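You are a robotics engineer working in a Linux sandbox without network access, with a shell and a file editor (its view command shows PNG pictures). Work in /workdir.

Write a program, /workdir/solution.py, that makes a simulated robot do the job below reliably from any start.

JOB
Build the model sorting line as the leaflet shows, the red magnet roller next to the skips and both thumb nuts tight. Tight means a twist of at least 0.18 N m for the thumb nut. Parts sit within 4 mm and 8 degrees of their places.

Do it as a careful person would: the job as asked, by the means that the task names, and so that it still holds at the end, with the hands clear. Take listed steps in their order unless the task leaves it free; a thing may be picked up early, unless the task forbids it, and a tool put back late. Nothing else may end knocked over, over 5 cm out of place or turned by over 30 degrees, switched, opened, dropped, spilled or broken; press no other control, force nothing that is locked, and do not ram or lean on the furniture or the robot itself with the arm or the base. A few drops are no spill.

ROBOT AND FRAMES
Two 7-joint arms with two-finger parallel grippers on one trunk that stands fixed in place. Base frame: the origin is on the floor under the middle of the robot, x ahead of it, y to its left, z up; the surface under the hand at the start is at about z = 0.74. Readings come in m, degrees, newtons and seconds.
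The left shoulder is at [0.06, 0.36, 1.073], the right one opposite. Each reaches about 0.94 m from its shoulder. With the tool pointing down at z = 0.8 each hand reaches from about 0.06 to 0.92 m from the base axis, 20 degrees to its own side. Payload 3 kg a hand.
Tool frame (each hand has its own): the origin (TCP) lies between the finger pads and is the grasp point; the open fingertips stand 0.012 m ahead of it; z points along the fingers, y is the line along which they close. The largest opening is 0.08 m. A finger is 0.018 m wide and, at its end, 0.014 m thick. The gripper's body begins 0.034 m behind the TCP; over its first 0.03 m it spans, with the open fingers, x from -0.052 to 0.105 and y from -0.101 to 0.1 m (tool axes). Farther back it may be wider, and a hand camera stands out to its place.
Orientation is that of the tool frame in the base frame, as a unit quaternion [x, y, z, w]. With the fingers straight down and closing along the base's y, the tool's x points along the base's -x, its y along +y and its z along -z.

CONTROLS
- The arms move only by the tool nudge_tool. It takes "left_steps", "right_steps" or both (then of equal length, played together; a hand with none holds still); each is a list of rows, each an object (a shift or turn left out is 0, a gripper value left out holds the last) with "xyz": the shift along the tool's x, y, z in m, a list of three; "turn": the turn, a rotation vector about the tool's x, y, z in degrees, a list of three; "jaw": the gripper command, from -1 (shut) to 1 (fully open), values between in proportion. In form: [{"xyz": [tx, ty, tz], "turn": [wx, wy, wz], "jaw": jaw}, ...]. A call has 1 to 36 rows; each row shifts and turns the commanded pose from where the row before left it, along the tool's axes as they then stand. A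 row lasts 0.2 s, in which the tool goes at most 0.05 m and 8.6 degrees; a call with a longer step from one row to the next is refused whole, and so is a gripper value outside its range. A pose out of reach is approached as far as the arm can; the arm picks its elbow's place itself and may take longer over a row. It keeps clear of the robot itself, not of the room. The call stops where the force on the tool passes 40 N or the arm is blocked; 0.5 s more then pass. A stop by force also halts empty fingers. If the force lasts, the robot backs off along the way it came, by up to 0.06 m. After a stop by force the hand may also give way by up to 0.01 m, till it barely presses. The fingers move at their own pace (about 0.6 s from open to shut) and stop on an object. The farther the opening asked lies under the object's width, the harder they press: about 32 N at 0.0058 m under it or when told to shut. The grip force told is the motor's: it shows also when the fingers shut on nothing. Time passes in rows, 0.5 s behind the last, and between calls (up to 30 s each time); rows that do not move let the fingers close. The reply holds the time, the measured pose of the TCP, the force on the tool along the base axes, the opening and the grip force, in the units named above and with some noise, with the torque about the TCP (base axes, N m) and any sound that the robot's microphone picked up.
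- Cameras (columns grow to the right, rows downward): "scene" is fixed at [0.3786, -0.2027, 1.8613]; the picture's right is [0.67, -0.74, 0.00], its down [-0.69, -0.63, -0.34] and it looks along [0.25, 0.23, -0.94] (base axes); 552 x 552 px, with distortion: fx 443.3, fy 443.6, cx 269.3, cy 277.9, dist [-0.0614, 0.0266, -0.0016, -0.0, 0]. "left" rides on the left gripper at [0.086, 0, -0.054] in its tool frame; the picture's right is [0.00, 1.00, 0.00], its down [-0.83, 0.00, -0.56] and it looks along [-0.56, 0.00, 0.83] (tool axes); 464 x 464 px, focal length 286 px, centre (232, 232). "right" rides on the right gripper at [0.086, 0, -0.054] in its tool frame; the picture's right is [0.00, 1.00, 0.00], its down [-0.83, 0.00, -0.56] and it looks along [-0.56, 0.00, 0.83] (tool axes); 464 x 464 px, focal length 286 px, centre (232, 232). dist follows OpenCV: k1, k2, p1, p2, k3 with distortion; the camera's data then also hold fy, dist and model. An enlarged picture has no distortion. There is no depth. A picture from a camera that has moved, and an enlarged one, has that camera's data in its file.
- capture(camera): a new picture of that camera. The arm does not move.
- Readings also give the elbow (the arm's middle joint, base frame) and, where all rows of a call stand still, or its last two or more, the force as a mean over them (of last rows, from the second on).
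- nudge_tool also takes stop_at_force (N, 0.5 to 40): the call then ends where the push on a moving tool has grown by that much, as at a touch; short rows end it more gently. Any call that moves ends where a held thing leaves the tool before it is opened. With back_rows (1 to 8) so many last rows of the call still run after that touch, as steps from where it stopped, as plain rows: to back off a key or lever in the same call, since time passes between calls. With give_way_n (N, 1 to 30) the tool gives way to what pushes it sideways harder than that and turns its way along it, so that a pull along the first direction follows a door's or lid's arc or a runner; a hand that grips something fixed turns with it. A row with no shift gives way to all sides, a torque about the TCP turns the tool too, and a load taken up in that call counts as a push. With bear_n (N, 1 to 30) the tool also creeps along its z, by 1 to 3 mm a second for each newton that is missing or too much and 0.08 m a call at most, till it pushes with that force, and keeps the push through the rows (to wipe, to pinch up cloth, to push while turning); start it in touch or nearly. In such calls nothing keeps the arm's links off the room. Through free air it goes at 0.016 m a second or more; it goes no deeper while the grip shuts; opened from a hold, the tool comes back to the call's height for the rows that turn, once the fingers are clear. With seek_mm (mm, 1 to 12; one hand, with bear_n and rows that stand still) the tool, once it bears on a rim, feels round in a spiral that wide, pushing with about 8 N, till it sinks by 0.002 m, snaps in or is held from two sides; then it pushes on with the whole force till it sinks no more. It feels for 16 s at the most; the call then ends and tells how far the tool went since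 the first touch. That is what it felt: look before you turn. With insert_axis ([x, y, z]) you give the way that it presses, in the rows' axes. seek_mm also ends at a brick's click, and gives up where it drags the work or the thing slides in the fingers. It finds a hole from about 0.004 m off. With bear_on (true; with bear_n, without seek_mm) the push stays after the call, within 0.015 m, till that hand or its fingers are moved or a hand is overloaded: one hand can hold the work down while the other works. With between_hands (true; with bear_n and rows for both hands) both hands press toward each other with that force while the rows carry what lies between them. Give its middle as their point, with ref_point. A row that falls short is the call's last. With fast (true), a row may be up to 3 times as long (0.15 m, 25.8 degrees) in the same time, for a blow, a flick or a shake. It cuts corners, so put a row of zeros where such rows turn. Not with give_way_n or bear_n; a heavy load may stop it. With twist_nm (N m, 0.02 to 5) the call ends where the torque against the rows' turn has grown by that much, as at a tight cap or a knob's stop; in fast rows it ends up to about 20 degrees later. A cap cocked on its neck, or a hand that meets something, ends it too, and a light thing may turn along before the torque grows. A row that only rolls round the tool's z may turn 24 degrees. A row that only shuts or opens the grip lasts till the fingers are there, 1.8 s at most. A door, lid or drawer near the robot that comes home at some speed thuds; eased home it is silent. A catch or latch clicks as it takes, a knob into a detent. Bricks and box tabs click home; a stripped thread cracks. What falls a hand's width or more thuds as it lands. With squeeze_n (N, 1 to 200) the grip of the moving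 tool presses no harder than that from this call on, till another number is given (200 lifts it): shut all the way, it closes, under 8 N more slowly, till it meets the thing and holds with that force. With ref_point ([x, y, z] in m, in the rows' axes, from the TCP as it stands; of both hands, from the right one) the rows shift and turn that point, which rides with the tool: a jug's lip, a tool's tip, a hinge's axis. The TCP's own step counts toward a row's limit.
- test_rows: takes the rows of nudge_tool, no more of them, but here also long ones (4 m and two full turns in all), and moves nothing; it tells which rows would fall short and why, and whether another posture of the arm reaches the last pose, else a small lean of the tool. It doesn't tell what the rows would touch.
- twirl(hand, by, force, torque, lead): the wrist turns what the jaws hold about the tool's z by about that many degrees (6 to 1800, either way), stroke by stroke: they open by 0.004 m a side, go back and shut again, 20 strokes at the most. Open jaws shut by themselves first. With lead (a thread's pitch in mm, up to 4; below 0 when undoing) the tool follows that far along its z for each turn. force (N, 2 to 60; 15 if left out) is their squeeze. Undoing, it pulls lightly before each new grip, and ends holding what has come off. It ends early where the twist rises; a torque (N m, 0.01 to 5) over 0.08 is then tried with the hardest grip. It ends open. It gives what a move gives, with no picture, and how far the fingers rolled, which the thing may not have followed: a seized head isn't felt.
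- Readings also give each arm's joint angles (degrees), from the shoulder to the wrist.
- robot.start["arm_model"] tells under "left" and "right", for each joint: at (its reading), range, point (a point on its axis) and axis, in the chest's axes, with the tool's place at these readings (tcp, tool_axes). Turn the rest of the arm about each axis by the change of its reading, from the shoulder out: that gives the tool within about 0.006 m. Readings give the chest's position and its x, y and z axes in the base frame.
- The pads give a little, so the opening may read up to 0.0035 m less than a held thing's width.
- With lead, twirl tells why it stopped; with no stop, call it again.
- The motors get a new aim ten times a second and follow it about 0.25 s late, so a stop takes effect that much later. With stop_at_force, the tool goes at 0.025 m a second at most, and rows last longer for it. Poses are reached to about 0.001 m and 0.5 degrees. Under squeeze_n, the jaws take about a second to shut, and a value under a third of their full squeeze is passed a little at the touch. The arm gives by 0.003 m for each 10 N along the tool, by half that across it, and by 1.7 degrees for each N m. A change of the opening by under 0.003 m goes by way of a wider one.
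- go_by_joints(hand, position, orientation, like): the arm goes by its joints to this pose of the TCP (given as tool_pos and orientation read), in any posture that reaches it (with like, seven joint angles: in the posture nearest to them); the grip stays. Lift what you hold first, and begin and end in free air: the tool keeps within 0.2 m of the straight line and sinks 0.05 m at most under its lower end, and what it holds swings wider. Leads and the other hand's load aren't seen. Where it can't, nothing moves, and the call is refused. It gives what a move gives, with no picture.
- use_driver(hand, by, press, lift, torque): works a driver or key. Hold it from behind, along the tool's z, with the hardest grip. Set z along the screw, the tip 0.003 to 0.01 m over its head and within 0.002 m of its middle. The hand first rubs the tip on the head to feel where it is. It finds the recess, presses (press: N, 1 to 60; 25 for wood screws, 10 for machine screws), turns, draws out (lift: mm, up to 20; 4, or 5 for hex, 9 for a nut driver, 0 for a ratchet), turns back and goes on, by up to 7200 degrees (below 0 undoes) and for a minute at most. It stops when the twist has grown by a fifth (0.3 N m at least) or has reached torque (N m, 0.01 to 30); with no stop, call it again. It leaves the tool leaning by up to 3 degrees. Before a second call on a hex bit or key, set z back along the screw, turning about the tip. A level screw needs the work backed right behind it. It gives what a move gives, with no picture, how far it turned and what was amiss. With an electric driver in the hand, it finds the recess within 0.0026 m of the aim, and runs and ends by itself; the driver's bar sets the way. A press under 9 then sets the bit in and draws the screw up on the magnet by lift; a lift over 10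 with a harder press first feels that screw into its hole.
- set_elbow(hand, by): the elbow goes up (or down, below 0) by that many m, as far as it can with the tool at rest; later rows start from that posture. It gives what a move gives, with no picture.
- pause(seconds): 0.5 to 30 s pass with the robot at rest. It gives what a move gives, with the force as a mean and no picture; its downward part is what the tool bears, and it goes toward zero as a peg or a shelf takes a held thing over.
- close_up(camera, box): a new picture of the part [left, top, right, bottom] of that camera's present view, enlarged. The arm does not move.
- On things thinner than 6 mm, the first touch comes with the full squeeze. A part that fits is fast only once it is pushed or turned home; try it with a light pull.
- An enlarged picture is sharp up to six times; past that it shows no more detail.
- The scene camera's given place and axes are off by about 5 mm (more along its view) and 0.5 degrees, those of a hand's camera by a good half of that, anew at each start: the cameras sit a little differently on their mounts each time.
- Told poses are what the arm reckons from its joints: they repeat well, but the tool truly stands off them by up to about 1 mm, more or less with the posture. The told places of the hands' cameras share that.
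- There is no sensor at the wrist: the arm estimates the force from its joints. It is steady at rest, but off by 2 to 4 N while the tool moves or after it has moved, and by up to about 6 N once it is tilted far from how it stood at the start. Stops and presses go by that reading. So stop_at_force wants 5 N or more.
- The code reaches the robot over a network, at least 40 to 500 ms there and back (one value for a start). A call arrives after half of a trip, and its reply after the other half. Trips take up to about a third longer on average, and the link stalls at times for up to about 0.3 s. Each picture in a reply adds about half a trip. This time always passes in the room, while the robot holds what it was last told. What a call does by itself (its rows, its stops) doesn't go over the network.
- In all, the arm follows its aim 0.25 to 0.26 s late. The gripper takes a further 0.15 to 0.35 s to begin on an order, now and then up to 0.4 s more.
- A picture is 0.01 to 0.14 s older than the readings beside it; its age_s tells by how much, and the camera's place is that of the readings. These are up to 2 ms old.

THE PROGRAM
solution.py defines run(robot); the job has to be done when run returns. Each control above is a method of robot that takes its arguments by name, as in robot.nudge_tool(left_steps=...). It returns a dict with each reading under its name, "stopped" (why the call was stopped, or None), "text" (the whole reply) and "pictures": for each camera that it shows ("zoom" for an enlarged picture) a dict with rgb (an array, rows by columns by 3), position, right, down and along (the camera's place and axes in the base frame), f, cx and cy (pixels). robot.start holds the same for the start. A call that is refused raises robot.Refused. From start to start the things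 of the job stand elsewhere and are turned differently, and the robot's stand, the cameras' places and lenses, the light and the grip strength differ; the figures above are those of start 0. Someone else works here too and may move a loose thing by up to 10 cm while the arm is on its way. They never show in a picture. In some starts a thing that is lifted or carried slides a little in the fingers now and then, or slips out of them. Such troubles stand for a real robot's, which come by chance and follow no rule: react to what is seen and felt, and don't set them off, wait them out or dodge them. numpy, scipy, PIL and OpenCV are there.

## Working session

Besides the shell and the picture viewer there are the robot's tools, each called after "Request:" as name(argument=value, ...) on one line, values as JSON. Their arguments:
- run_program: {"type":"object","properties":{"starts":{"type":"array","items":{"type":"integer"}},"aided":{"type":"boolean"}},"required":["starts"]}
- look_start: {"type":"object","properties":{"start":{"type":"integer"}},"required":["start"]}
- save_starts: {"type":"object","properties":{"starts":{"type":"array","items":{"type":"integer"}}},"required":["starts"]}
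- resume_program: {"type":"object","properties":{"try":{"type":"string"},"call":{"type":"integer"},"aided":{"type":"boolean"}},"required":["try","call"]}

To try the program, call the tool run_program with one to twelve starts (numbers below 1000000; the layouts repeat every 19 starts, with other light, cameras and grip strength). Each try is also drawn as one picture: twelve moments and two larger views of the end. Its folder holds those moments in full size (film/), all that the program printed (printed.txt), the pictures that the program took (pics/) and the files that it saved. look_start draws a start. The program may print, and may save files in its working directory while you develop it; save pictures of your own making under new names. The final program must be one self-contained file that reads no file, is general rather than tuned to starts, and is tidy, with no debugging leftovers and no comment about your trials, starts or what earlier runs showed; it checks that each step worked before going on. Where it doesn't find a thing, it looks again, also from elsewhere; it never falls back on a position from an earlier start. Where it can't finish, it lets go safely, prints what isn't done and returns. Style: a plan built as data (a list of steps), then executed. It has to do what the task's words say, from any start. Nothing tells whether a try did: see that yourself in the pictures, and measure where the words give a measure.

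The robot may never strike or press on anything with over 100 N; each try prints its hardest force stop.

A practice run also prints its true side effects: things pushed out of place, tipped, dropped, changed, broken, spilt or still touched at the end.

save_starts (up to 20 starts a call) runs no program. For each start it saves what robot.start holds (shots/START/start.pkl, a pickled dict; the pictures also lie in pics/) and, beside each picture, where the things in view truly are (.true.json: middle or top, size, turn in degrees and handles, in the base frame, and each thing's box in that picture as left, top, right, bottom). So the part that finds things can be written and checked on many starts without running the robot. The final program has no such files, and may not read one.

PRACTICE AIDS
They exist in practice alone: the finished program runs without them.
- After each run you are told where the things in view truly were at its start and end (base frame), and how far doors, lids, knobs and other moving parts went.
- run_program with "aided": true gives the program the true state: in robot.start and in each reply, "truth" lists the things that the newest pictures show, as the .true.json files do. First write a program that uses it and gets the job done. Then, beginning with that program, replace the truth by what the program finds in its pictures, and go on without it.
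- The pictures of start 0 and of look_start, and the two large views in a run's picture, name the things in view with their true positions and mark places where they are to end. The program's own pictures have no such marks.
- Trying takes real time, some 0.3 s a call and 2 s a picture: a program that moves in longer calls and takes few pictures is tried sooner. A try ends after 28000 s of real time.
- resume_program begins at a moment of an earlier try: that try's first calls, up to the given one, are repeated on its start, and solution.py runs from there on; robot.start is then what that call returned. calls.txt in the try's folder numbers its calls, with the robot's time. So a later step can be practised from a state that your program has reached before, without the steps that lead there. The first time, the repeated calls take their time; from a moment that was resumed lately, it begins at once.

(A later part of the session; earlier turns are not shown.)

View /workdir/work/a.png

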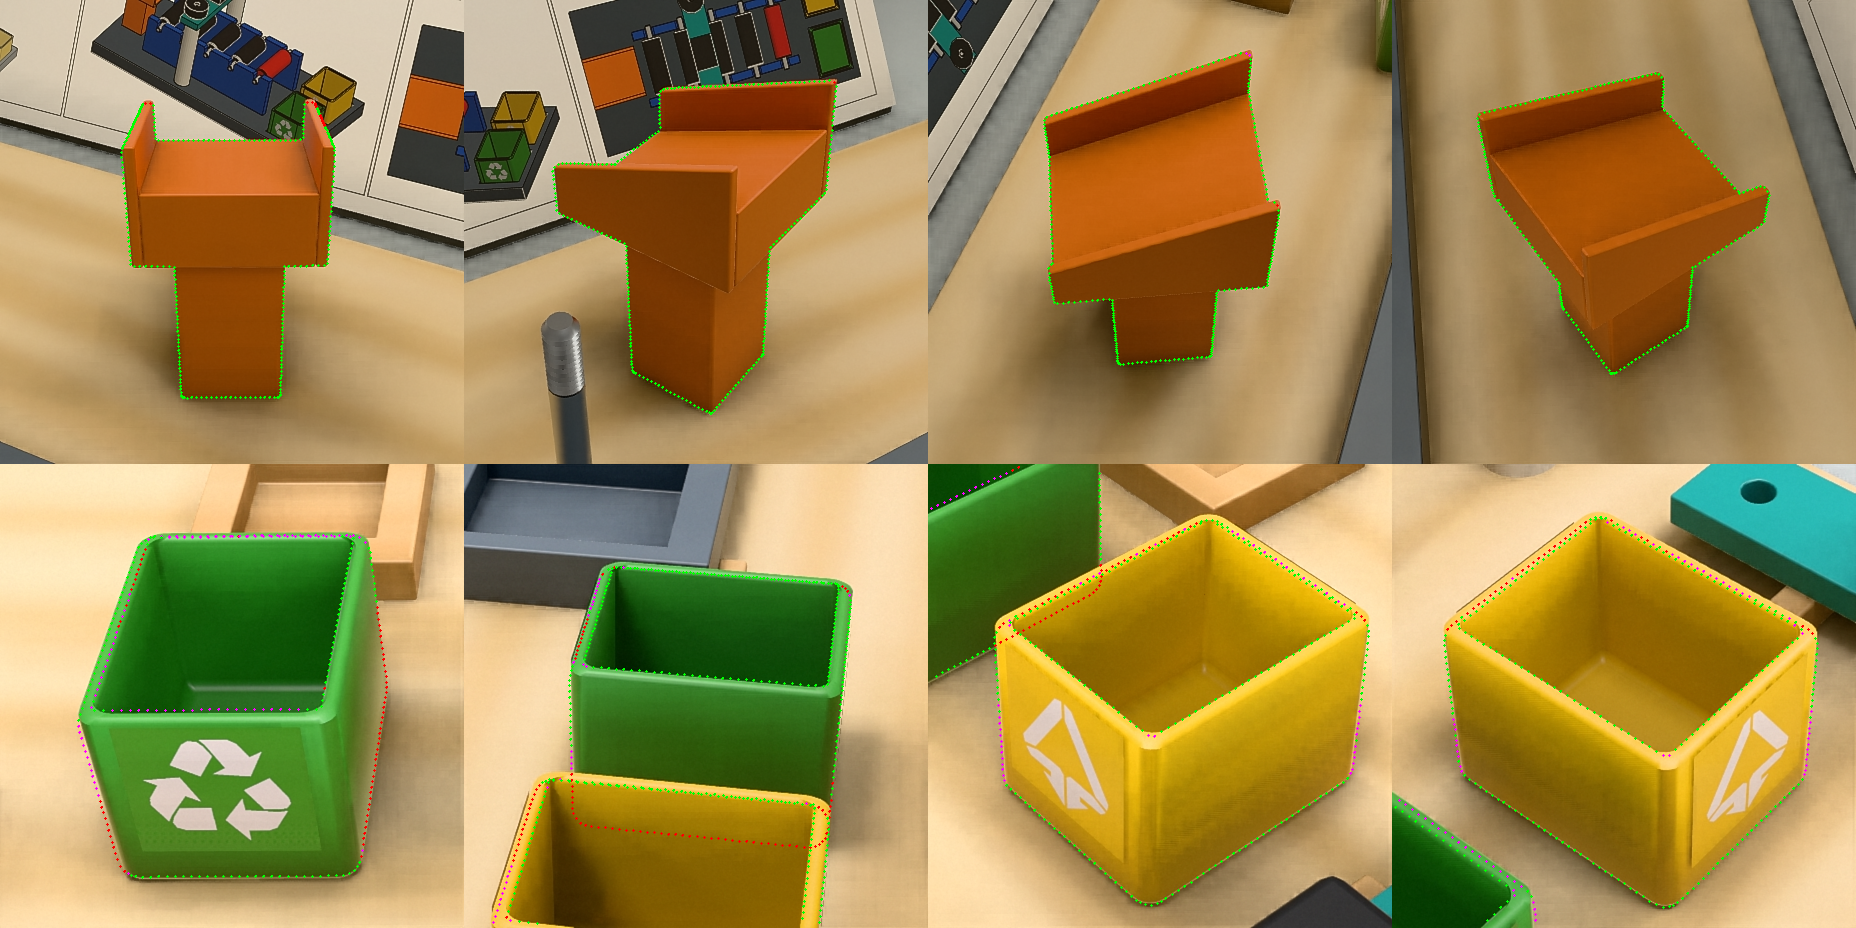

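```bash
cd /workdir; ls; ls src dev runs; wc -l src/* dev/*; cat src/00_head.py src/10_geometry.py src/20_shapes.py
```

```text
dev
pics
runs
shots
solution.py
src
start0
work
dev:
ba.py
ba1.py
ba2.py
ba3.py
dv.py
m0.py
mont.py
x1.py
xlib.py

runs:
002_start1
003_start1
004_start1
005_start1
006_start12
006_start5

src:
00_head.py
10_geometry.py
20_shapes.py
30_vision.py
   17 src/00_head.py
  201 src/10_geometry.py
   39 src/20_shapes.py
  200 src/30_vision.py
   93 dev/ba.py
    8 dev/ba1.py
   26 dev/ba2.py
   18 dev/ba3.py
   37 dev/dv.py
   18 dev/m0.py
   14 dev/mont.py
   41 dev/x1.py
   63 dev/xlib.py
  775 total
"""Builds the model sorting line.

Each part is found by fitting its shape to the hand cameras' pictures, taken with a grasp that
suits both where it lies and where it goes, measured again in the fingers, and set into its
place under a force limit. The order of work is the leaflet's, listed in PLAN.
"""

import functools
import itertools
from typing import NamedTuple

import cv2
import numpy as np
from scipy.optimize import least_squares
from scipy.spatial import ConvexHull, cKDTree
from scipy.spatial.transform import Rotation

# ---------------------------------------------------------------------------
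# Geometry
# ---------------------------------------------------------------------------

MM = 0.001
X, Y, Z = np.eye(3)


def pose(position=(0, 0, 0), rotation=None):
    """A rigid motion as a 4 x 4 matrix."""
    result = np.eye(4)
    result[:3, 3] = position
    if rotation is not None:
        result[:3, :3] = rotation
    return result


def shift(x=0.0, y=0.0, z=0.0):
    """A translation given in mm."""
    return pose(np.array([x, y, z]) * MM)


def turn(axis, degrees):
    return pose(rotation=Rotation.from_rotvec(unit(axis) * np.radians(degrees)).as_matrix())


def inverse(motion):
    return pose(-motion[:3, :3].T @ motion[:3, 3], motion[:3, :3].T)


def moved(motion, points):
    return np.asarray(points) @ motion[:3, :3].T + motion[:3, 3]


def from_twist(twist):
    return pose(twist[:3], Rotation.from_rotvec(twist[3:]).as_matrix())


def to_twist(motion):
    return np.r_[motion[:3, 3], Rotation.from_matrix(motion[:3, :3]).as_rotvec()]


def unit(vectors):
    vectors = np.asarray(vectors, float)
    return vectors / np.maximum(np.linalg.norm(vectors, axis=-1, keepdims=True), 1e-12)


def angle_between(a, b):
    return float(np.degrees(np.arccos(np.clip(unit(a) @ unit(b), -1, 1))))


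def gap(a, b):
    """Distance (m) and turn (degrees) between two poses."""
    twist = to_twist(inverse(a) @ b)
    return float(np.linalg.norm(twist[:3])), float(np.degrees(np.linalg.norm(twist[3:])))


def turned_about(motion, rotation, centre=None):
    """The pose after a base-frame rotation about a point, by default its own origin."""
    centre = motion[:3, 3] if centre is None else centre
    return pose(centre) @ rotation @ pose(-centre) @ motion


def aligning(a, b):
    """The smallest rotation that takes direction a to direction b."""
    axis = np.cross(a, b)
    if np.linalg.norm(axis) < 1e-9:
        axis = np.cross(a, X if abs(unit(a)[0]) < 0.9 else Y)
    return turn(axis, angle_between(a, b))


def spread(mm, degrees):
    """Standard deviations of a pose: shifts along and turns about its own three axes."""
    return np.r_[np.broadcast_to(mm, 3) * MM, np.radians(np.broadcast_to(degrees, 3))]


class Solid:
    """A convex piece of a thing, made from corner points given in mm."""

    def __init__(self, corners, paint=None):
        corners = np.asarray(corners, float) * MM
        hull = ConvexHull(corners)
        self.paint = paint
        self.corners = corners[hull.vertices]
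        self.planes = hull.equations[np.unique(hull.equations.round(5), axis=0, return_index=True)[1]]
        self.triangles = corners[hull.simplices]
        self.edges = []
        for face, neighbours in enumerate(hull.neighbors):
            for opposite, other in enumerate(neighbours):
                normals = hull.equations[[face, other], :3]
                if other > face and normals[0] @ normals[1] < 0.99999:
                    self.edges.append((*corners[np.delete(hull.simplices[face], opposite)], *normals))

    def distance(self, points):
        """How far the points lie outside (a lower bound); negative inside."""
        return (points @ self.planes[:, :3].T + self.planes[:, 3]).max(axis=-1)

    def blocks(self, eye, points):
        """Which of the straight lines from the eye to the points pass through the solid."""
        near = self.planes[:, :3] @ eye + self.planes[:, 3]
        far = points @ self.planes[:, :3].T + self.planes[:, 3]
        with np.errstate(divide="ignore", invalid="ignore"):
            crossing = near / (near - far)
        enter = np.where(near > 0, np.where(far < 0, crossing, 2), 0).max(axis=1)
        leave = np.where((near <= 0) & (far > 0), crossing, 1).min(axis=1)
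        return enter < leave

    def skin(self, spacing):
        """Points that cover the surface."""
        patches = []
        for triangle in self.triangles:
            sides = np.linalg.norm(triangle - np.roll(triangle, 1, axis=0), axis=1)
            a, b, apex = np.roll(triangle, 1 - sides.argmin(), axis=0)
            for level in np.linspace(0, 1, int(sides.max() / spacing) + 2):
                across = np.linspace(0, 1, int(sides.min() * level / spacing) + 2)[:, None]
                patches.append(apex + level * (a + across * (b - a) - apex))
        return thinned(np.vstack([self.corners] + patches), spacing * 0.7)


def thinned(points, spacing):
    return points[np.unique(np.round(points / spacing).astype(int), axis=0, return_index=True)[1]]


def box(xs, ys, zs, paint=None, radius=0.0):
    """A box between the given limits, its edges rounded by the radius."""
    ball = unit([d for d in itertools.product((0, 0.4, 1), repeat=3) if max(d) == 1]) if radius else np.zeros((1, 3))
    corners = []
    for sides in itertools.product((0, 1), repeat=3):
        outward = np.array(sides) * 2 - 1
        corner = np.array([sorted(limits)[side] for limits, side in zip((xs, ys, zs), sides)])
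        corners.append(corner + (ball - 1) * outward * radius)
    return Solid(np.vstack(corners), paint)


def extruded(outline, axis, limits, paint=None):
    """A convex outline in the two other axes, drawn out along one axis."""
    return Solid([np.insert(np.array(point, float), axis, limit) for point in outline for limit in limits], paint)


def circle(radius, centre=(0, 0), sides=32):
    angles = np.arange(sides) * 2 * np.pi / sides
    return np.c_[np.cos(angles), np.sin(angles)] * radius + centre


def rectangle(xs, ys):
    return np.array([(xs[0], ys[0]), (xs[1], ys[0]), (xs[1], ys[1]), (xs[0], ys[1])], float)


def lathed(profile, axis=2, centre=(0, 0), paint=None, sides=32):
    """A convex body of revolution from (radius, height) pairs."""
    return Solid([np.insert(point, axis, height) for radius, height in profile
                  for point in circle(radius, centre, sides)], paint)


class Shape:
    """A thing's solids, and sample points on the edges that a camera can find.

    Outline samples lie between two faces of a painted solid. Rim samples lie round an
    opening (outline, height, facing up or down) whose inside looks darker than its face.
    """

    def __init__(self, solids, openings=(), spacing=1.5 * MM):
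        self.solids = solids
        self.corners = np.vstack([solid.corners for solid in solids])
        self.centre = (self.corners.min(axis=0) + self.corners.max(axis=0)) / 2
        self.radius = np.linalg.norm(self.corners - self.centre, axis=1).max()
        edges = [(*edge, solid.paint) for solid in solids if solid.paint for edge in solid.edges]
        for outline, height, facing in openings:
            points = np.c_[outline, np.full(len(outline), height)] * MM
            for a, b in zip(points, np.roll(points, -1, axis=0)):
                edges.append((a, b, Z * facing, unit(np.cross(b - a, Z)), "rim"))
        rows, paints = [], []
        for a, b, first, second, paint in edges:
            length = np.linalg.norm(b - a)
            count = max(1, round(length / spacing))
            for fraction in (np.arange(count) + 0.5) / count:
                rows.append(np.r_[a + fraction * (b - a), (b - a) / length, first, second, length / count])
                paints.append(paint)
        rows = np.array(rows).reshape(-1, 13)
        self.points, self.tangents, self.first, self.second = np.split(rows[:, :12], 4, axis=1)
        self.lengths, self.paints = rows[:, 12], np.array(paints)

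    def skin(self):
        return np.vstack([solid.skin(3 * MM) for solid in self.solids])

    def distance(self, points):
        return np.min([solid.distance(points) for solid in self.solids], axis=0)

    def blocks(self, eye, points, paint=None):
        hit = np.zeros(len(points), bool)
        rays = points - eye
        along = np.clip((self.centre - eye) @ rays.T / (rays * rays).sum(axis=1), 0, 1)
        close = np.linalg.norm(eye + along[:, None] * rays - self.centre, axis=1) < self.radius
        if close.any():
            for solid in self.solids:
                if paint is None or solid.paint == paint:
                    hit[close] |= solid.blocks(eye, points[close])
        return hit


# ---------------------------------------------------------------------------
# The kit and the gripper (sizes in mm)
# ---------------------------------------------------------------------------

COLOURS = {
    "blue": (22, 52, 112), "teal": (10, 125, 120), "green": (45, 120, 30), "yellow": (200, 155, 10),
    "orange": (215, 105, 12), "red": (190, 35, 25), "black": (30, 30, 30), "white": (205, 195, 180),
    "slate": (80, 88, 98), "wood": (205, 175, 125),
}

FINGER = Shape([
    box((-9, 9), (0, 14), (-5, 12)),
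    Solid([(x, y, z) for half, ys, z in ((9.5, (8, 14), -4), (10.5, (13, 25.5), -25), (10.5, (13, 25.5), -35))
           for x in (-half, half) for y in ys]),
])
HAND = Shape([
    box((-20, 20), (-103, 103), (-108, -34)),
    box((-52, -20), (-17, 17), (-81, -43)),
    extruded([(110, -67), (95, -46), (72, -61), (87, -82)], 1, (-13, 13)),
    extruded([(20, -102), (20, -90), (80, -66), (84, -76)], 1, (-5, 5)),
    lathed([(46, -105), (46, -210)], sides=12),
    box((-45, 45), (-105, 92), (-152, -105)),
])


def finger_places(tool, opening):
    return [tool @ turn(Z, side) @ pose(Y * opening / 2) for side in (0, 180)]


SLOT_X, SLOT_Y, STUD_X, STUD_Y, STUD_TOP = 34, 5, 56, 23, 109
BASE = Shape(
    [box((-72, 72), (-155, 155), (-14, 0), "slate")]
    + [lathed([(3, 0), (3, STUD_TOP - 1), (2, STUD_TOP)], centre=(side * STUD_X, STUD_Y), paint="steel", sides=16)
       for side in (-1, 1)],
    [(rectangle((side * SLOT_X - 4.5, side * SLOT_X + 4.5), (SLOT_Y - 90.5, SLOT_Y + 90.5)), 0, 1) for side in (-1, 1)]
    + [(rectangle((side * 33 - 28, side * 33 + 28), (-149, -103)), 0, 1) for side in (-1, 1)]
    + [(rectangle((-15, 15), (111, 141)), 0, 1)],
    spacing=2.5 * MM)
```

```bash
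cd /workdir; cat src/30_vision.py; cat dev/dv.py dev/ba.py dev/xlib.py
```

```text
# ---------------------------------------------------------------------------
# Vision
# ---------------------------------------------------------------------------

def ramp(values, zero, one):
    return np.clip((values - zero) / (one - zero), 0, 1)


def tint(rgb):
    """Colour without brightness."""
    return (rgb + 8) / (rgb.sum(axis=-1, keepdims=True) + 24)


def off_colour(rgb, paint):
    return np.linalg.norm(tint(rgb) - tint(np.array(COLOURS[paint], float)), axis=-1)


def paint_score(rgb, paint):
    """How well each colour matches a paint, from 0 to 1."""
    value, off = rgb.max(axis=-1), off_colour(rgb, paint)
    if paint == "black":
        return ramp(value, 100, 70) * ramp(value - rgb.min(axis=-1), 32, 18)
    if paint == "slate":
        return ramp(value, 175, 140) * ramp(off, 0.17, 0.12) * ramp(rgb[..., 0] - rgb[..., 2], 20, 8)
    if paint == "white":
        return ramp(value, 70, 110) * ramp(off, 0.075, 0.045)
    if paint == "wood":
        return ramp(value, 70, 110) * ramp(off, 0.09, 0.05)
    return ramp(off, 0.26, 0.14)


def edge_match(inside, outside, paint):
    """How well the colours on the two sides of an edge suit the border of a paint."""
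    brighter = np.log((outside.mean(axis=-1) + 12) / (inside.mean(axis=-1) + 12))
    if paint == "steel":
        return np.ones_like(brighter)
    if paint == "rim":
        return ramp(brighter, 0.05, 0.3)
    match = paint_score(inside, paint)
    if paint == "black":
        return match * ramp(brighter, 0.1, 0.45)
    if paint in ("slate", "white"):
        return match
    off = off_colour(outside, paint)
    return match * ramp(off - off_colour(inside, paint), 0.02, 0.1) * ramp(off, 0.07, 0.17)


class View:
    """A picture from a hand camera, and where the tool stood when it was taken."""

    def __init__(self, picture, arm):
        self.rgb = np.asarray(picture["rgb"])
        self.smooth = cv2.GaussianBlur(self.rgb.astype(np.float32), (0, 0), 0.8)
        self.size = np.array(self.rgb.shape[1::-1])
        self.focal = float(picture["f"])
        self.middle = np.array([picture["cx"], picture["cy"]], float) - 0.5
        self.arm, self.tool, self.opening = arm, arm.tool, arm.opening
        self.masks = {}

    @property
    def camera(self):
        return self.tool @ self.arm.mount

    def project(self, points):
        """Pixels and depths of base-frame points."""
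        local = moved(inverse(self.camera), points)
        depth = np.maximum(local[..., 2], 1e-3)
        return local[..., :2] / depth[..., None] * self.focal + self.middle, depth

    def shows(self, pixels, margin=0):
        return np.all((pixels >= margin) & (pixels <= self.size - 1 - margin), axis=-1)

    def on_level(self, pixels, height):
        """Where the rays through the pixels meet a level plane."""
        pixels = np.atleast_2d(pixels)
        rays = np.c_[(pixels - self.middle) / self.focal, np.ones(len(pixels))] @ self.camera[:3, :3].T
        eye = self.camera[:3, 3]
        return eye + rays * ((height - eye[2]) / np.minimum(rays[:, 2:], -0.05))

    def mask(self, paint):
        if paint not in self.masks:
            self.masks[paint] = (paint_score(self.smooth, paint) > 0.5) & ~self.covered
        return self.masks[paint]

    def covered(self):
        """The pixels taken up by the hand's own fingers."""
        image = sum(self.draw(FINGER, place) for place in finger_places(self.tool, self.opening))
        return cv2.dilate(image, np.ones((5, 5), np.uint8)) > 0

    def draw(self, shape, place, paints=None):
        """The silhouette of a shape, or of its solids with the given paints."""
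        image = np.zeros(self.rgb.shape[:2], np.uint8)
        for solid in shape.solids:
            if paints is None or solid.paint in paints:
                pixels = np.clip(self.project(moved(place, solid.corners))[0], -4000, 4000)
                cv2.fillConvexPoly(image, cv2.convexHull(np.round(pixels * 16).astype(np.int32)), 1, shift=4)
        return image


class Edges:
    """The edge samples of a shape that one view should show, and where it does show them."""

    def __init__(self, shape, place, view, others=()):
        self.view = view
        eye = moved(inverse(place), view.camera[:3, 3])
        sight = unit(shape.points - eye)
        facing = [(normals * sight).sum(axis=1) for normals in (shape.first, shape.second)]
        rim = shape.paints == "rim"
        pixels, depth = view.project(moved(place, shape.points))
        chosen = np.where(rim, facing[0] < -0.2, facing[0] * facing[1] < 0) & view.shows(pixels, 3)
        chosen = np.flatnonzero(chosen & (depth > 0.03))
        points, sight, rim, paints = shape.points[chosen], sight[chosen], rim[chosen], shape.paints[chosen]
        outward = np.cross(shape.tangents[chosen], sight)
        foreshortening = np.linalg.norm(outward, axis=1)
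        hint = shape.second[chosen] + shape.first[chosen] * ~rim[:, None]
        outward = unit(outward) * np.sign((outward * hint).sum(axis=1))[:, None]
        margin = outward * (2.5 * depth[chosen] / view.focal)[:, None]
        keep = ~shape.blocks(eye, points + (outward * 0.05 - sight) * MM + shape.first[chosen] * rim[:, None] * 0.1 * MM)
        for paint in set(paints) - {"rim"}:
            keep &= ~((paints == paint) & shape.blocks(eye, points + margin + sight * 0.3, paint))
        fingers = [(FINGER, finger) for finger in finger_places(view.tool, view.opening)]
        for other, other_place in [*others, *fingers]:
            into = inverse(other_place) @ place
            for side in (margin, -margin):
                keep &= ~other.blocks(moved(into, eye), moved(into, points + side - sight * MM))
        self.points, self.outward, self.paints = points[keep], outward[keep], paints[keep]
        self.lengths = (shape.lengths[chosen] * foreshortening)[keep]

    def search(self, place, reach):
        """Looks across each sample, up to reach (m) to either side, for the matching change of colour."""
        view = self.view
        pixels, depth = view.project(moved(place, self.points))
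        self.normals = unit(view.project(moved(place, self.points + self.outward * 0.1 * MM))[0] - pixels)
        self.pixel_size = depth / view.focal
        limit = np.clip(reach / self.pixel_size, 2.5, 70)
        offsets = np.arange(-int(limit.max()) - 4, int(limit.max()) + 5)
        across = pixels[:, None] + self.normals[:, None] * offsets[:, None]
        sideways = self.normals[:, None, ::-1] * [1, -1]
        colours = sum(cv2.remap(view.smooth, (across + sideways * step).astype(np.float32), None, cv2.INTER_LINEAR,
                                borderMode=cv2.BORDER_REPLICATE) for step in (-1.5, 0, 1.5)) / 3
        slope = np.linalg.norm(np.gradient(colours, axis=1), axis=2)
        inside, outside = np.roll(colours, 3, axis=1), np.roll(colours, -3, axis=1)
        match = np.ones_like(slope)
        for paint in set(self.paints):
            rows = self.paints == paint
            match[rows] = edge_match(inside[rows], outside[rows], paint)
        peak = (slope >= np.roll(slope, 1, axis=1)) & (slope > np.roll(slope, -1, axis=1))
        strength = peak * match * ramp(slope, 1.5, 4) * slope / (slope + 8) * view.shows(across, 1)
        nearness = np.maximum(0, 1 - 0.6 * (offsets / limit[:, None]) ** 2) * (abs(offsets) <= limit[:, None])
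        best = np.clip((strength * nearness).argmax(axis=1), 1, len(offsets) - 2)
        rows = np.arange(len(best))
        before, top, after = (slope[rows, best + step] for step in (-1, 0, 1))
        fine = np.clip(0.5 * (before - after) / np.minimum(before - 2 * top + after, -1e-6), -0.5, 0.5)
        self.found = pixels + self.normals * (offsets[best] + fine)[:, None]
        self.trust = ramp((strength * (nearness > 0))[rows, best], 0.05, 0.35)

    def misses(self, place):
        """How far (m) the found edges lie outside the shape's edges."""
        pixels = self.view.project(moved(place, self.points))[0]
        return ((self.found - pixels) * self.normals).sum(axis=1) * self.pixel_size


class Fit(NamedTuple):
    place: np.ndarray
    support: float  # share of the expected edges that were found in place
    length: float  # how much edge that is, in m
    information: np.ndarray


def fit_shape(shape, place, views, doubt, others=(), reaches=(4, 2, 1, 0.5), prior=None):
    """Moves a shape until its edges lie on the edges in the views.

    The result is drawn toward the prior (by default the starting place) as far as doubt
    says; others are (shape, place) pairs that may hide parts of it.
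    """
    prior = place if prior is None else prior
    information, sets = np.zeros((6, 6)), []
    for reach in np.array(reaches) * MM:
        sets = [edges for edges in (Edges(shape, place, view, others) for view in views) if len(edges.points)]
        for edges in sets:
            edges.search(place, reach)
        for tolerance in reach * np.array([0.8, 0.5, 0.3, 0.3]):
            information, pull = np.zeros((6, 6)), np.zeros(6)
            for edges in sets:
                misses = edges.misses(place)
                noise = np.hypot(0.4 * edges.pixel_size, 0.1 * MM)
                weights = edges.trust * edges.lengths / (8 * MM) / noise ** 2
                weights /= (1 + (misses / np.maximum(tolerance, 2 * noise)) ** 2) ** 2
                slopes = np.c_[edges.outward, np.cross(edges.points, edges.outward)]
                information += slopes.T @ (slopes * weights[:, None])
                pull += slopes.T @ (misses * weights)
            pull -= to_twist(inverse(prior) @ place) / doubt ** 2
            place = place @ from_twist(np.linalg.solve(information + np.diag(doubt ** -2.0), pull))
    expected = sum(edges.lengths.sum() for edges in sets)
    length = sum(edges.lengths[(edges.trust > 0.3) & (abs(edges.misses(place)) < edges.pixel_size + 0.25 * MM)].sum()
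                 for edges in sets)
    return Fit(place, length / max(expected, 1e-6), length, information)


"""offline helpers"""
import glob,pickle,sys,os
import numpy as np,cv2
np.set_printoptions(precision=3,suppress=True,linewidth=200)
_src=''.join(open(f).read() for f in sorted(glob.glob('/workdir/src/[0-9]*.py')))
open('/workdir/work/sol_mod.py','w').write(_src)
sys.path.insert(0,'/workdir/work')
from sol_mod import *
import sol_mod as S
_a=np.radians(34.22)
NOM=pose((0.086,0,-0.0537),np.array([[0,1,0],[-np.cos(_a),0,-np.sin(_a)],[-np.sin(_a),0,np.cos(_a)]]).T)
class FakeArm:
    def __init__(s): s.mount=NOM.copy(); s.tool=np.eye(4); s.opening=0.08
def told(p): return pose(p['position'],np.array([unit(p['right']),unit(p['down']),unit(p['along'])]).T)
def loadview(path,arm,h='right'):
    p=pickle.load(open(path+'.pkl','rb')); r=p.get('reply',{})
    if h+'_tool_pos' in r:
        arm.tool=pose(r[h+'_tool_pos'],Rotation.from_quat(r[h+'_orientation']).as_matrix()); arm.opening=r[h+'_opening']
    else: arm.tool=told(p)@inverse(NOM)
    return View(p,arm)
def overlay(view,items,scale=1,reach=0.7,others=()):
    im=cv2.resize(view.rgb[:,:,::-1],None,fx=scale,fy=scale,interpolation=cv2.INTER_CUBIC)
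    for shape,place in items:
        e=Edges(shape,place,view,others)
        if not len(e.points): continue
        e.search(place,reach*MM); m=e.misses(place)
        px=view.project(moved(place,e.points))[0]
        for (u,v),t,mm,ps in zip(px,e.trust,m,e.pixel_size):
            c=(0,255,0) if t>0.3 and abs(mm)<ps+0.25*MM else ((0,0,255) if t<=0.3 else (255,0,255))
            cv2.circle(im,(int(round(((u+.5)*scale-.5)*4)),int(round(((v+.5)*scale-.5)*4))),4,c,-1,shift=2)
    return im[::-1,::-1].copy()
def montage(ims,cols,out='/workdir/work/a.png'):
    ims=list(ims)
    while len(ims)%cols: ims.append(np.zeros_like(ims[0]))
    cv2.imwrite(out,np.vstack([np.hstack(ims[i:i+cols]) for i in range(0,len(ims),cols)]))
def tw(T):
    t=to_twist(T); return np.r_[t[:3]*1e3,np.degrees(t[3:])].round(2)
from dv import *
import re
def adj(T):
    R=T[:3,:3];p=T[:3,3];K=np.array([[0,-p[2],p[1]],[p[2],0,-p[0]],[-p[1],p[0],0]])
    A=np.zeros((6,6));A[:3,:3]=R;A[3:,3:]=R;A[:3,3:]=K@R;return A
def m_base(L0=155,L1=155,W=72,H=15,sx=34,sy=7,sw=4.5,sl=90.5,px=33,pw=28,p0=-148,p1=-102,qw=15.5,q0=113.5,q1=144.5,ux=56,uy=25,ut=107.5,ur=3):
    return Shape([box((-W,W),(-L0,L1),(-H,0),"slate")]+[lathed([(ur,0),(ur,ut-1.5),(ur-1.3,ut)],centre=(s*ux,uy),paint="steel",sides=24) for s in(-1,1)],
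      [(rectangle((s*sx-sw,s*sx+sw),(sy-sl,sy+sl)),0,1) for s in(-1,1)]+[(rectangle((s*px-pw,s*px+pw),(p0,p1)),0,1) for s in(-1,1)]+[(rectangle((-qw,qw),(q0,q1)),0,1)],spacing=2.5*MM)
def m_frame(L=90,t=4,H=56,hb=44,w=4,c=2,cz=3,pitch=36):
    so=[box((-t,t),(-L,L),(0,hb),'blue')]
    ys=[-L]+[k*pitch+s*w for k in range(-2,3) for s in(-1,1)]+[L]
    for i in range(6):
        a,b=ys[2*i],ys[2*i+1]; ca=c if i else 0.01; cb=c if i<5 else 0.01
        so.append(extruded([(a,hb-1),(b,hb-1),(b,H-cz),(b-cb,H),(a+ca,H),(a,H-cz)],0,(-t,t),'blue'))
    return Shape(so,spacing=1*MM)
def m_roller(paint,r=10,l=28.5,c=1,ar=2.9,al=41):
    return Shape([lathed([(r-c,-l),(r,-l+c),(r,l-c),(r-c,l)],0,paint=paint)]+[lathed([(ar,s*l),(ar,s*al)],0,paint='steel',sides=16) for s in(-1,1)])
def m_skip(paint,a=27,b=22,h=40,r=3,ia=24,ib=19):
    return Shape([box((-a,a),(-b,b),(0,h),paint,r)],[(rectangle((-ia,ia),(-ib,ib)),h,1)])
def m_chute(p=15,h=63,w=25,wi=22,back=25,front=31,hb=87,wb=100,wf=75,hf=64):
    return Shape([box((-p,p),(-p,p),(0,h+.2),'orange',1),extruded([(back,h),(back,hb),(-front,hf),(-front,h)],0,(-wi,wi),'orange')]+[extruded([(back,h),(back,wb),(-front,wf),(-front,h)],0,(s*wi,s*w),'orange') for s in(-1,1)])
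def m_bridge(L=70,W=13,t=8,bx=17,by=12,bh=26,r=3,hx=56,hr=3.6,lr=7,lh=7):
    return Shape([box((-L,L),(-W,W),(0,t),'teal'),box((-bx,bx),(-by,by),(t,bh),'black',r),lathed([(lr,0),(lr,-lh+1),(lr-1,-lh)],paint='black',sides=24)],[(circle(hr,(s*hx,0),16),t,1) for s in(-1,1)])
def m_pillar(r=10,h=85,hr=3.5):
    return Shape([lathed([(r,0),(r,h)],paint='white')],[(circle(hr,sides=16),h,1)])
def m_nut(r=15,h=14,hr=3):
    return Shape([lathed([(r,0),(r,h)],paint='black',sides=12)],[(circle(hr,sides=16),h,1)])
import inspect
def defaults(f): return {k:v.default for k,v in inspect.signature(f).parameters.items() if v.default is not inspect._empty}
class StArm:
    def __init__(s,hand): s.hand=hand; s.noise=np.eye(4)
    @property
    def mount(s): return s.noise@s.hand.mount
def bundle(objs,views,hands,fixed={},reaches=(6,4,3,2,1.5,1,0.7,0.5,0.5),free_from=2):
    # objs: list of dict(f,args,place,doubt,views(list), key)
    params={}
    for o in objs: params.setdefault(o['f'],defaults(o['f']))
    stations=list({id(v.arm):v.arm for v in views}.values())
    idx={};n=0
    for a in hands+stations: idx[id(a)]=n;n+=6
    for o in objs: idx[id(o)]=n;n+=6;o['prior']=o['place'].copy()
    for f,p in params.items():
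        for k in p:
            if k not in fixed.get(f,''): idx[(f,k)]=n;n+=1
    for it,reach in enumerate(reaches):
        H=np.zeros((n,n));g=np.zeros(n)
        for o in objs:
            o['shape']=o['f'](*o['args'],**params[o['f']])
        for o in objs:
            f=o['f'];sh=o['shape'];ks=[k for k in params[f] if (f,k) in idx] if it>=free_from else []
            feat=lambda s:np.c_[s.points,(s.first+s.second)*0.02]
            tree0=cKDTree(sh.points);dp=[]
            for k in ks:
                s2=f(*o['args'],**{**params[f],k:params[f][k]+0.02})
                j=cKDTree(feat(s2)).query(feat(sh))[1];d=s2.points[j]-sh.points
                d-=sh.tangents*(d*sh.tangents).sum(1)[:,None];d/=0.02*MM;d[np.linalg.norm(d,axis=1)>4]=0;dp.append(d)
            tot=ok=0
            for v in o['views']:
                e=Edges(sh,o['place'],v,[(q['shape'],q['place']) for q in objs if q is not o])
                if len(e.points)<3: continue
                e.search(o['place'],reach*MM);m=e.misses(o['place']);noise=np.hypot(0.4*e.pixel_size,0.1*MM)
                w=e.trust*e.lengths/(8*MM)/noise**2/(1+(m/np.maximum(reach*MM*0.6,2*noise))**2)**2
                Jo=np.c_[e.outward,np.cross(e.points,e.outward)];J=np.zeros((len(m),n))
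                J[:,idx[id(o)]:idx[id(o)]+6]=Jo
                J[:,idx[id(v.arm.hand)]:idx[id(v.arm.hand)]+6]=-Jo@adj(inverse(o['place'])@v.camera)
                J[:,idx[id(v.arm)]:idx[id(v.arm)]+6]=-Jo@adj(inverse(o['place'])@v.tool@v.arm.noise)
                j=tree0.query(e.points)[1]
                for k,d in zip(ks,dp): J[:,idx[(f,k)]]=(d[j]*e.outward).sum(1)
                H+=J.T@(J*w[:,None]);g+=J.T@(m*w);tot+=e.lengths.sum();ok+=e.lengths[(e.trust>.3)&(abs(m)<e.pixel_size+.25*MM)].sum()
            o['support']=ok/max(tot,1e-9)
        def pr(i,t,s): H[i:i+6,i:i+6]+=np.diag(s**-2.);g[i:i+6]-=t/s**2
        for a in hands: pr(idx[id(a)],to_twist(inverse(NOM)@a.mount),spread(3,0.4))
        for a in stations: pr(idx[id(a)],to_twist(a.noise),spread(0.4,0.07))
        for o in objs: pr(idx[id(o)],to_twist(inverse(o['prior'])@o['place']),o['doubt'])
        for key,i in idx.items():
            if isinstance(key,tuple): H[i,i]+=1/(3*MM)**2
        d=np.linalg.solve(H,g);C=np.sqrt(np.diag(np.linalg.inv(H)))
        for a in hands: a.mount=a.mount@from_twist(d[idx[id(a)]:][:6])
        for a in stations: a.noise=a.noise@from_twist(d[idx[id(a)]:][:6])
        for o in objs: o['place']=o['place']@from_twist(d[idx[id(o)]:][:6])
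        for key,i in idx.items():
            if isinstance(key,tuple): params[key[0]][key[1]]+=d[i]/MM
    for a in hands: print('mount',tw(inverse(NOM)@a.mount),(C[idx[id(a)]:][:6]*[1e3,1e3,1e3,57,57,57]).round(2))
    print('noise rms',np.sqrt(np.mean([tw(a.noise)**2 for a in stations],0)))
    for o in objs: print(o['f'].__name__,o['args'],round(o['support'],2),tw(inverse(o['prior'])@o['place']),o['place'][:3,3].round(4))
    for f,p in params.items(): print(f.__name__,' '.join(f"{k}={v:.2f}"+(f"({C[idx[(f,k)]]*1e3:.2f})" if (f,k) in idx else '') for k,v in p.items()))
def loadall(D,pat,hand,h):
    st={};out={}
    for f in sorted(glob.glob(D+'*.pkl')):
        name=os.path.basename(f)[:-4]
        if not re.fullmatch(pat,name): continue
        a=st.setdefault(name.split('_')[0],StArm(hand)); out[name]=loadview(f[:-4],a,h)
    return out
import numpy as np, cv2, pickle, time, os
from scipy.spatial.transform import Rotation as Rot

DOWN = np.diag([-1.0, 1.0, -1.0])
def rz(a): return Rot.from_euler('z', a, degrees=True).as_matrix()
def ry(a): return Rot.from_euler('y', a, degrees=True).as_matrix()
def rx(a): return Rot.from_euler('x', a, degrees=True).as_matrix()

class X:
    def __init__(s, robot):
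        s.r = robot; s.last = robot.start; s.n = 0
    def pose(s, h):
        return np.array(s.last[h+'_tool_pos']), Rot.from_quat(s.last[h+'_orientation']).as_matrix()
    def rows(s, p0, R0, p1, R1, step=0.04, turn=8.0):
        w = Rot.from_matrix(R0.T @ R1).as_rotvec()
        n = int(max(1, np.ceil(np.linalg.norm(p1-p0)/step), np.ceil(np.degrees(np.linalg.norm(w))/turn)))
        out = []; R = R0
        for i in range(n):
            out.append({'xyz': (R.T @ (p1-p0)/n).tolist(), 'turn': np.degrees(w/n).tolist()})
            R = R @ Rot.from_rotvec(w/n).as_matrix()
        return out
    def call(s, name, **k):
        t=time.time()
        r = getattr(s.r, name)(**k)
        if 'time_s' in r: s.last = r
        return r
    def move(s, h, p, R=None, jaw=None, step=0.04, turn=8.0, **k):
        p0, R0 = s.pose(h)
        if R is None: R = R0
        rows = s.rows(p0, R0, np.array(p, float), R, step, turn)
        if jaw is not None: rows[0]['jaw'] = jaw
        for i in range(0, len(rows), 36):
            r = s.call('nudge_tool', **{h+'_steps': rows[i:i+36]}, **k)
            if r['stopped']: print('STOPPED', r['stopped']); break
        p2, R2 = s.pose(h)
        print('move', h, np.round(p, 4), 'err mm', np.round((p2-p)*1e3, 2), 'deg', np.round(np.degrees(Rot.from_matrix(R2 @ R.T).as_rotvec()), 2), 'F', r[h+'_wrist_force'], 't', r['time_s'], list(r['pictures']))
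        return r
    def save(s, name, pic, r=None):
        cv2.imwrite(name+'.png', pic['rgb'][:, :, ::-1])
        d = {k: v for k, v in pic.items()}
        if r is not None: d['reply'] = {k: v for k, v in r.items() if k != 'pictures'}
        pickle.dump(d, open(name+'.pkl', 'wb'))
    def cap(s, cam, name):
        r = s.call('capture', camera=cam); pic = r['pictures'][cam]; s.save(name, pic, r); return pic
    def zoom(s, cam, box, name):
        r = s.call('close_up', camera=cam, box=[int(b) for b in box]); pic = r['pictures']['zoom']; s.save(name, pic, r); return pic

def project(pic, P):
    d = np.asarray(P, float) - pic['position']
    z = d @ pic['along']
    return np.stack([pic['cx'] + pic['f']*(d @ pic['right'])/z, pic['cy'] + pic['f']*(d @ pic['down'])/z], -1)

CAM_P = np.array([0.086, 0, -0.054]); CAM_A = np.array([-0.5624, 0, 0.8269])
def view_pose(P, dist, pitch=0, yaw=0):
    """pitch 0: tool straight down; 34: camera straight down"""
    R = rz(yaw) @ ry(pitch) @ DOWN
    cam = np.asarray(P, float) - R @ CAM_A * dist
    return cam - R @ CAM_P, R
def zoom_at(x, cam, pic, P, size, name):
    uv = project(pic, P); z = (np.asarray(P)-pic['position']) @ pic['along']
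    h = max(size/2*pic['f']/z, 39)
    u = np.clip(uv, h, 464-h)
    return x.zoom(cam, [u[0]-h, u[1]-h, u[0]+h, u[1]+h], name)
```

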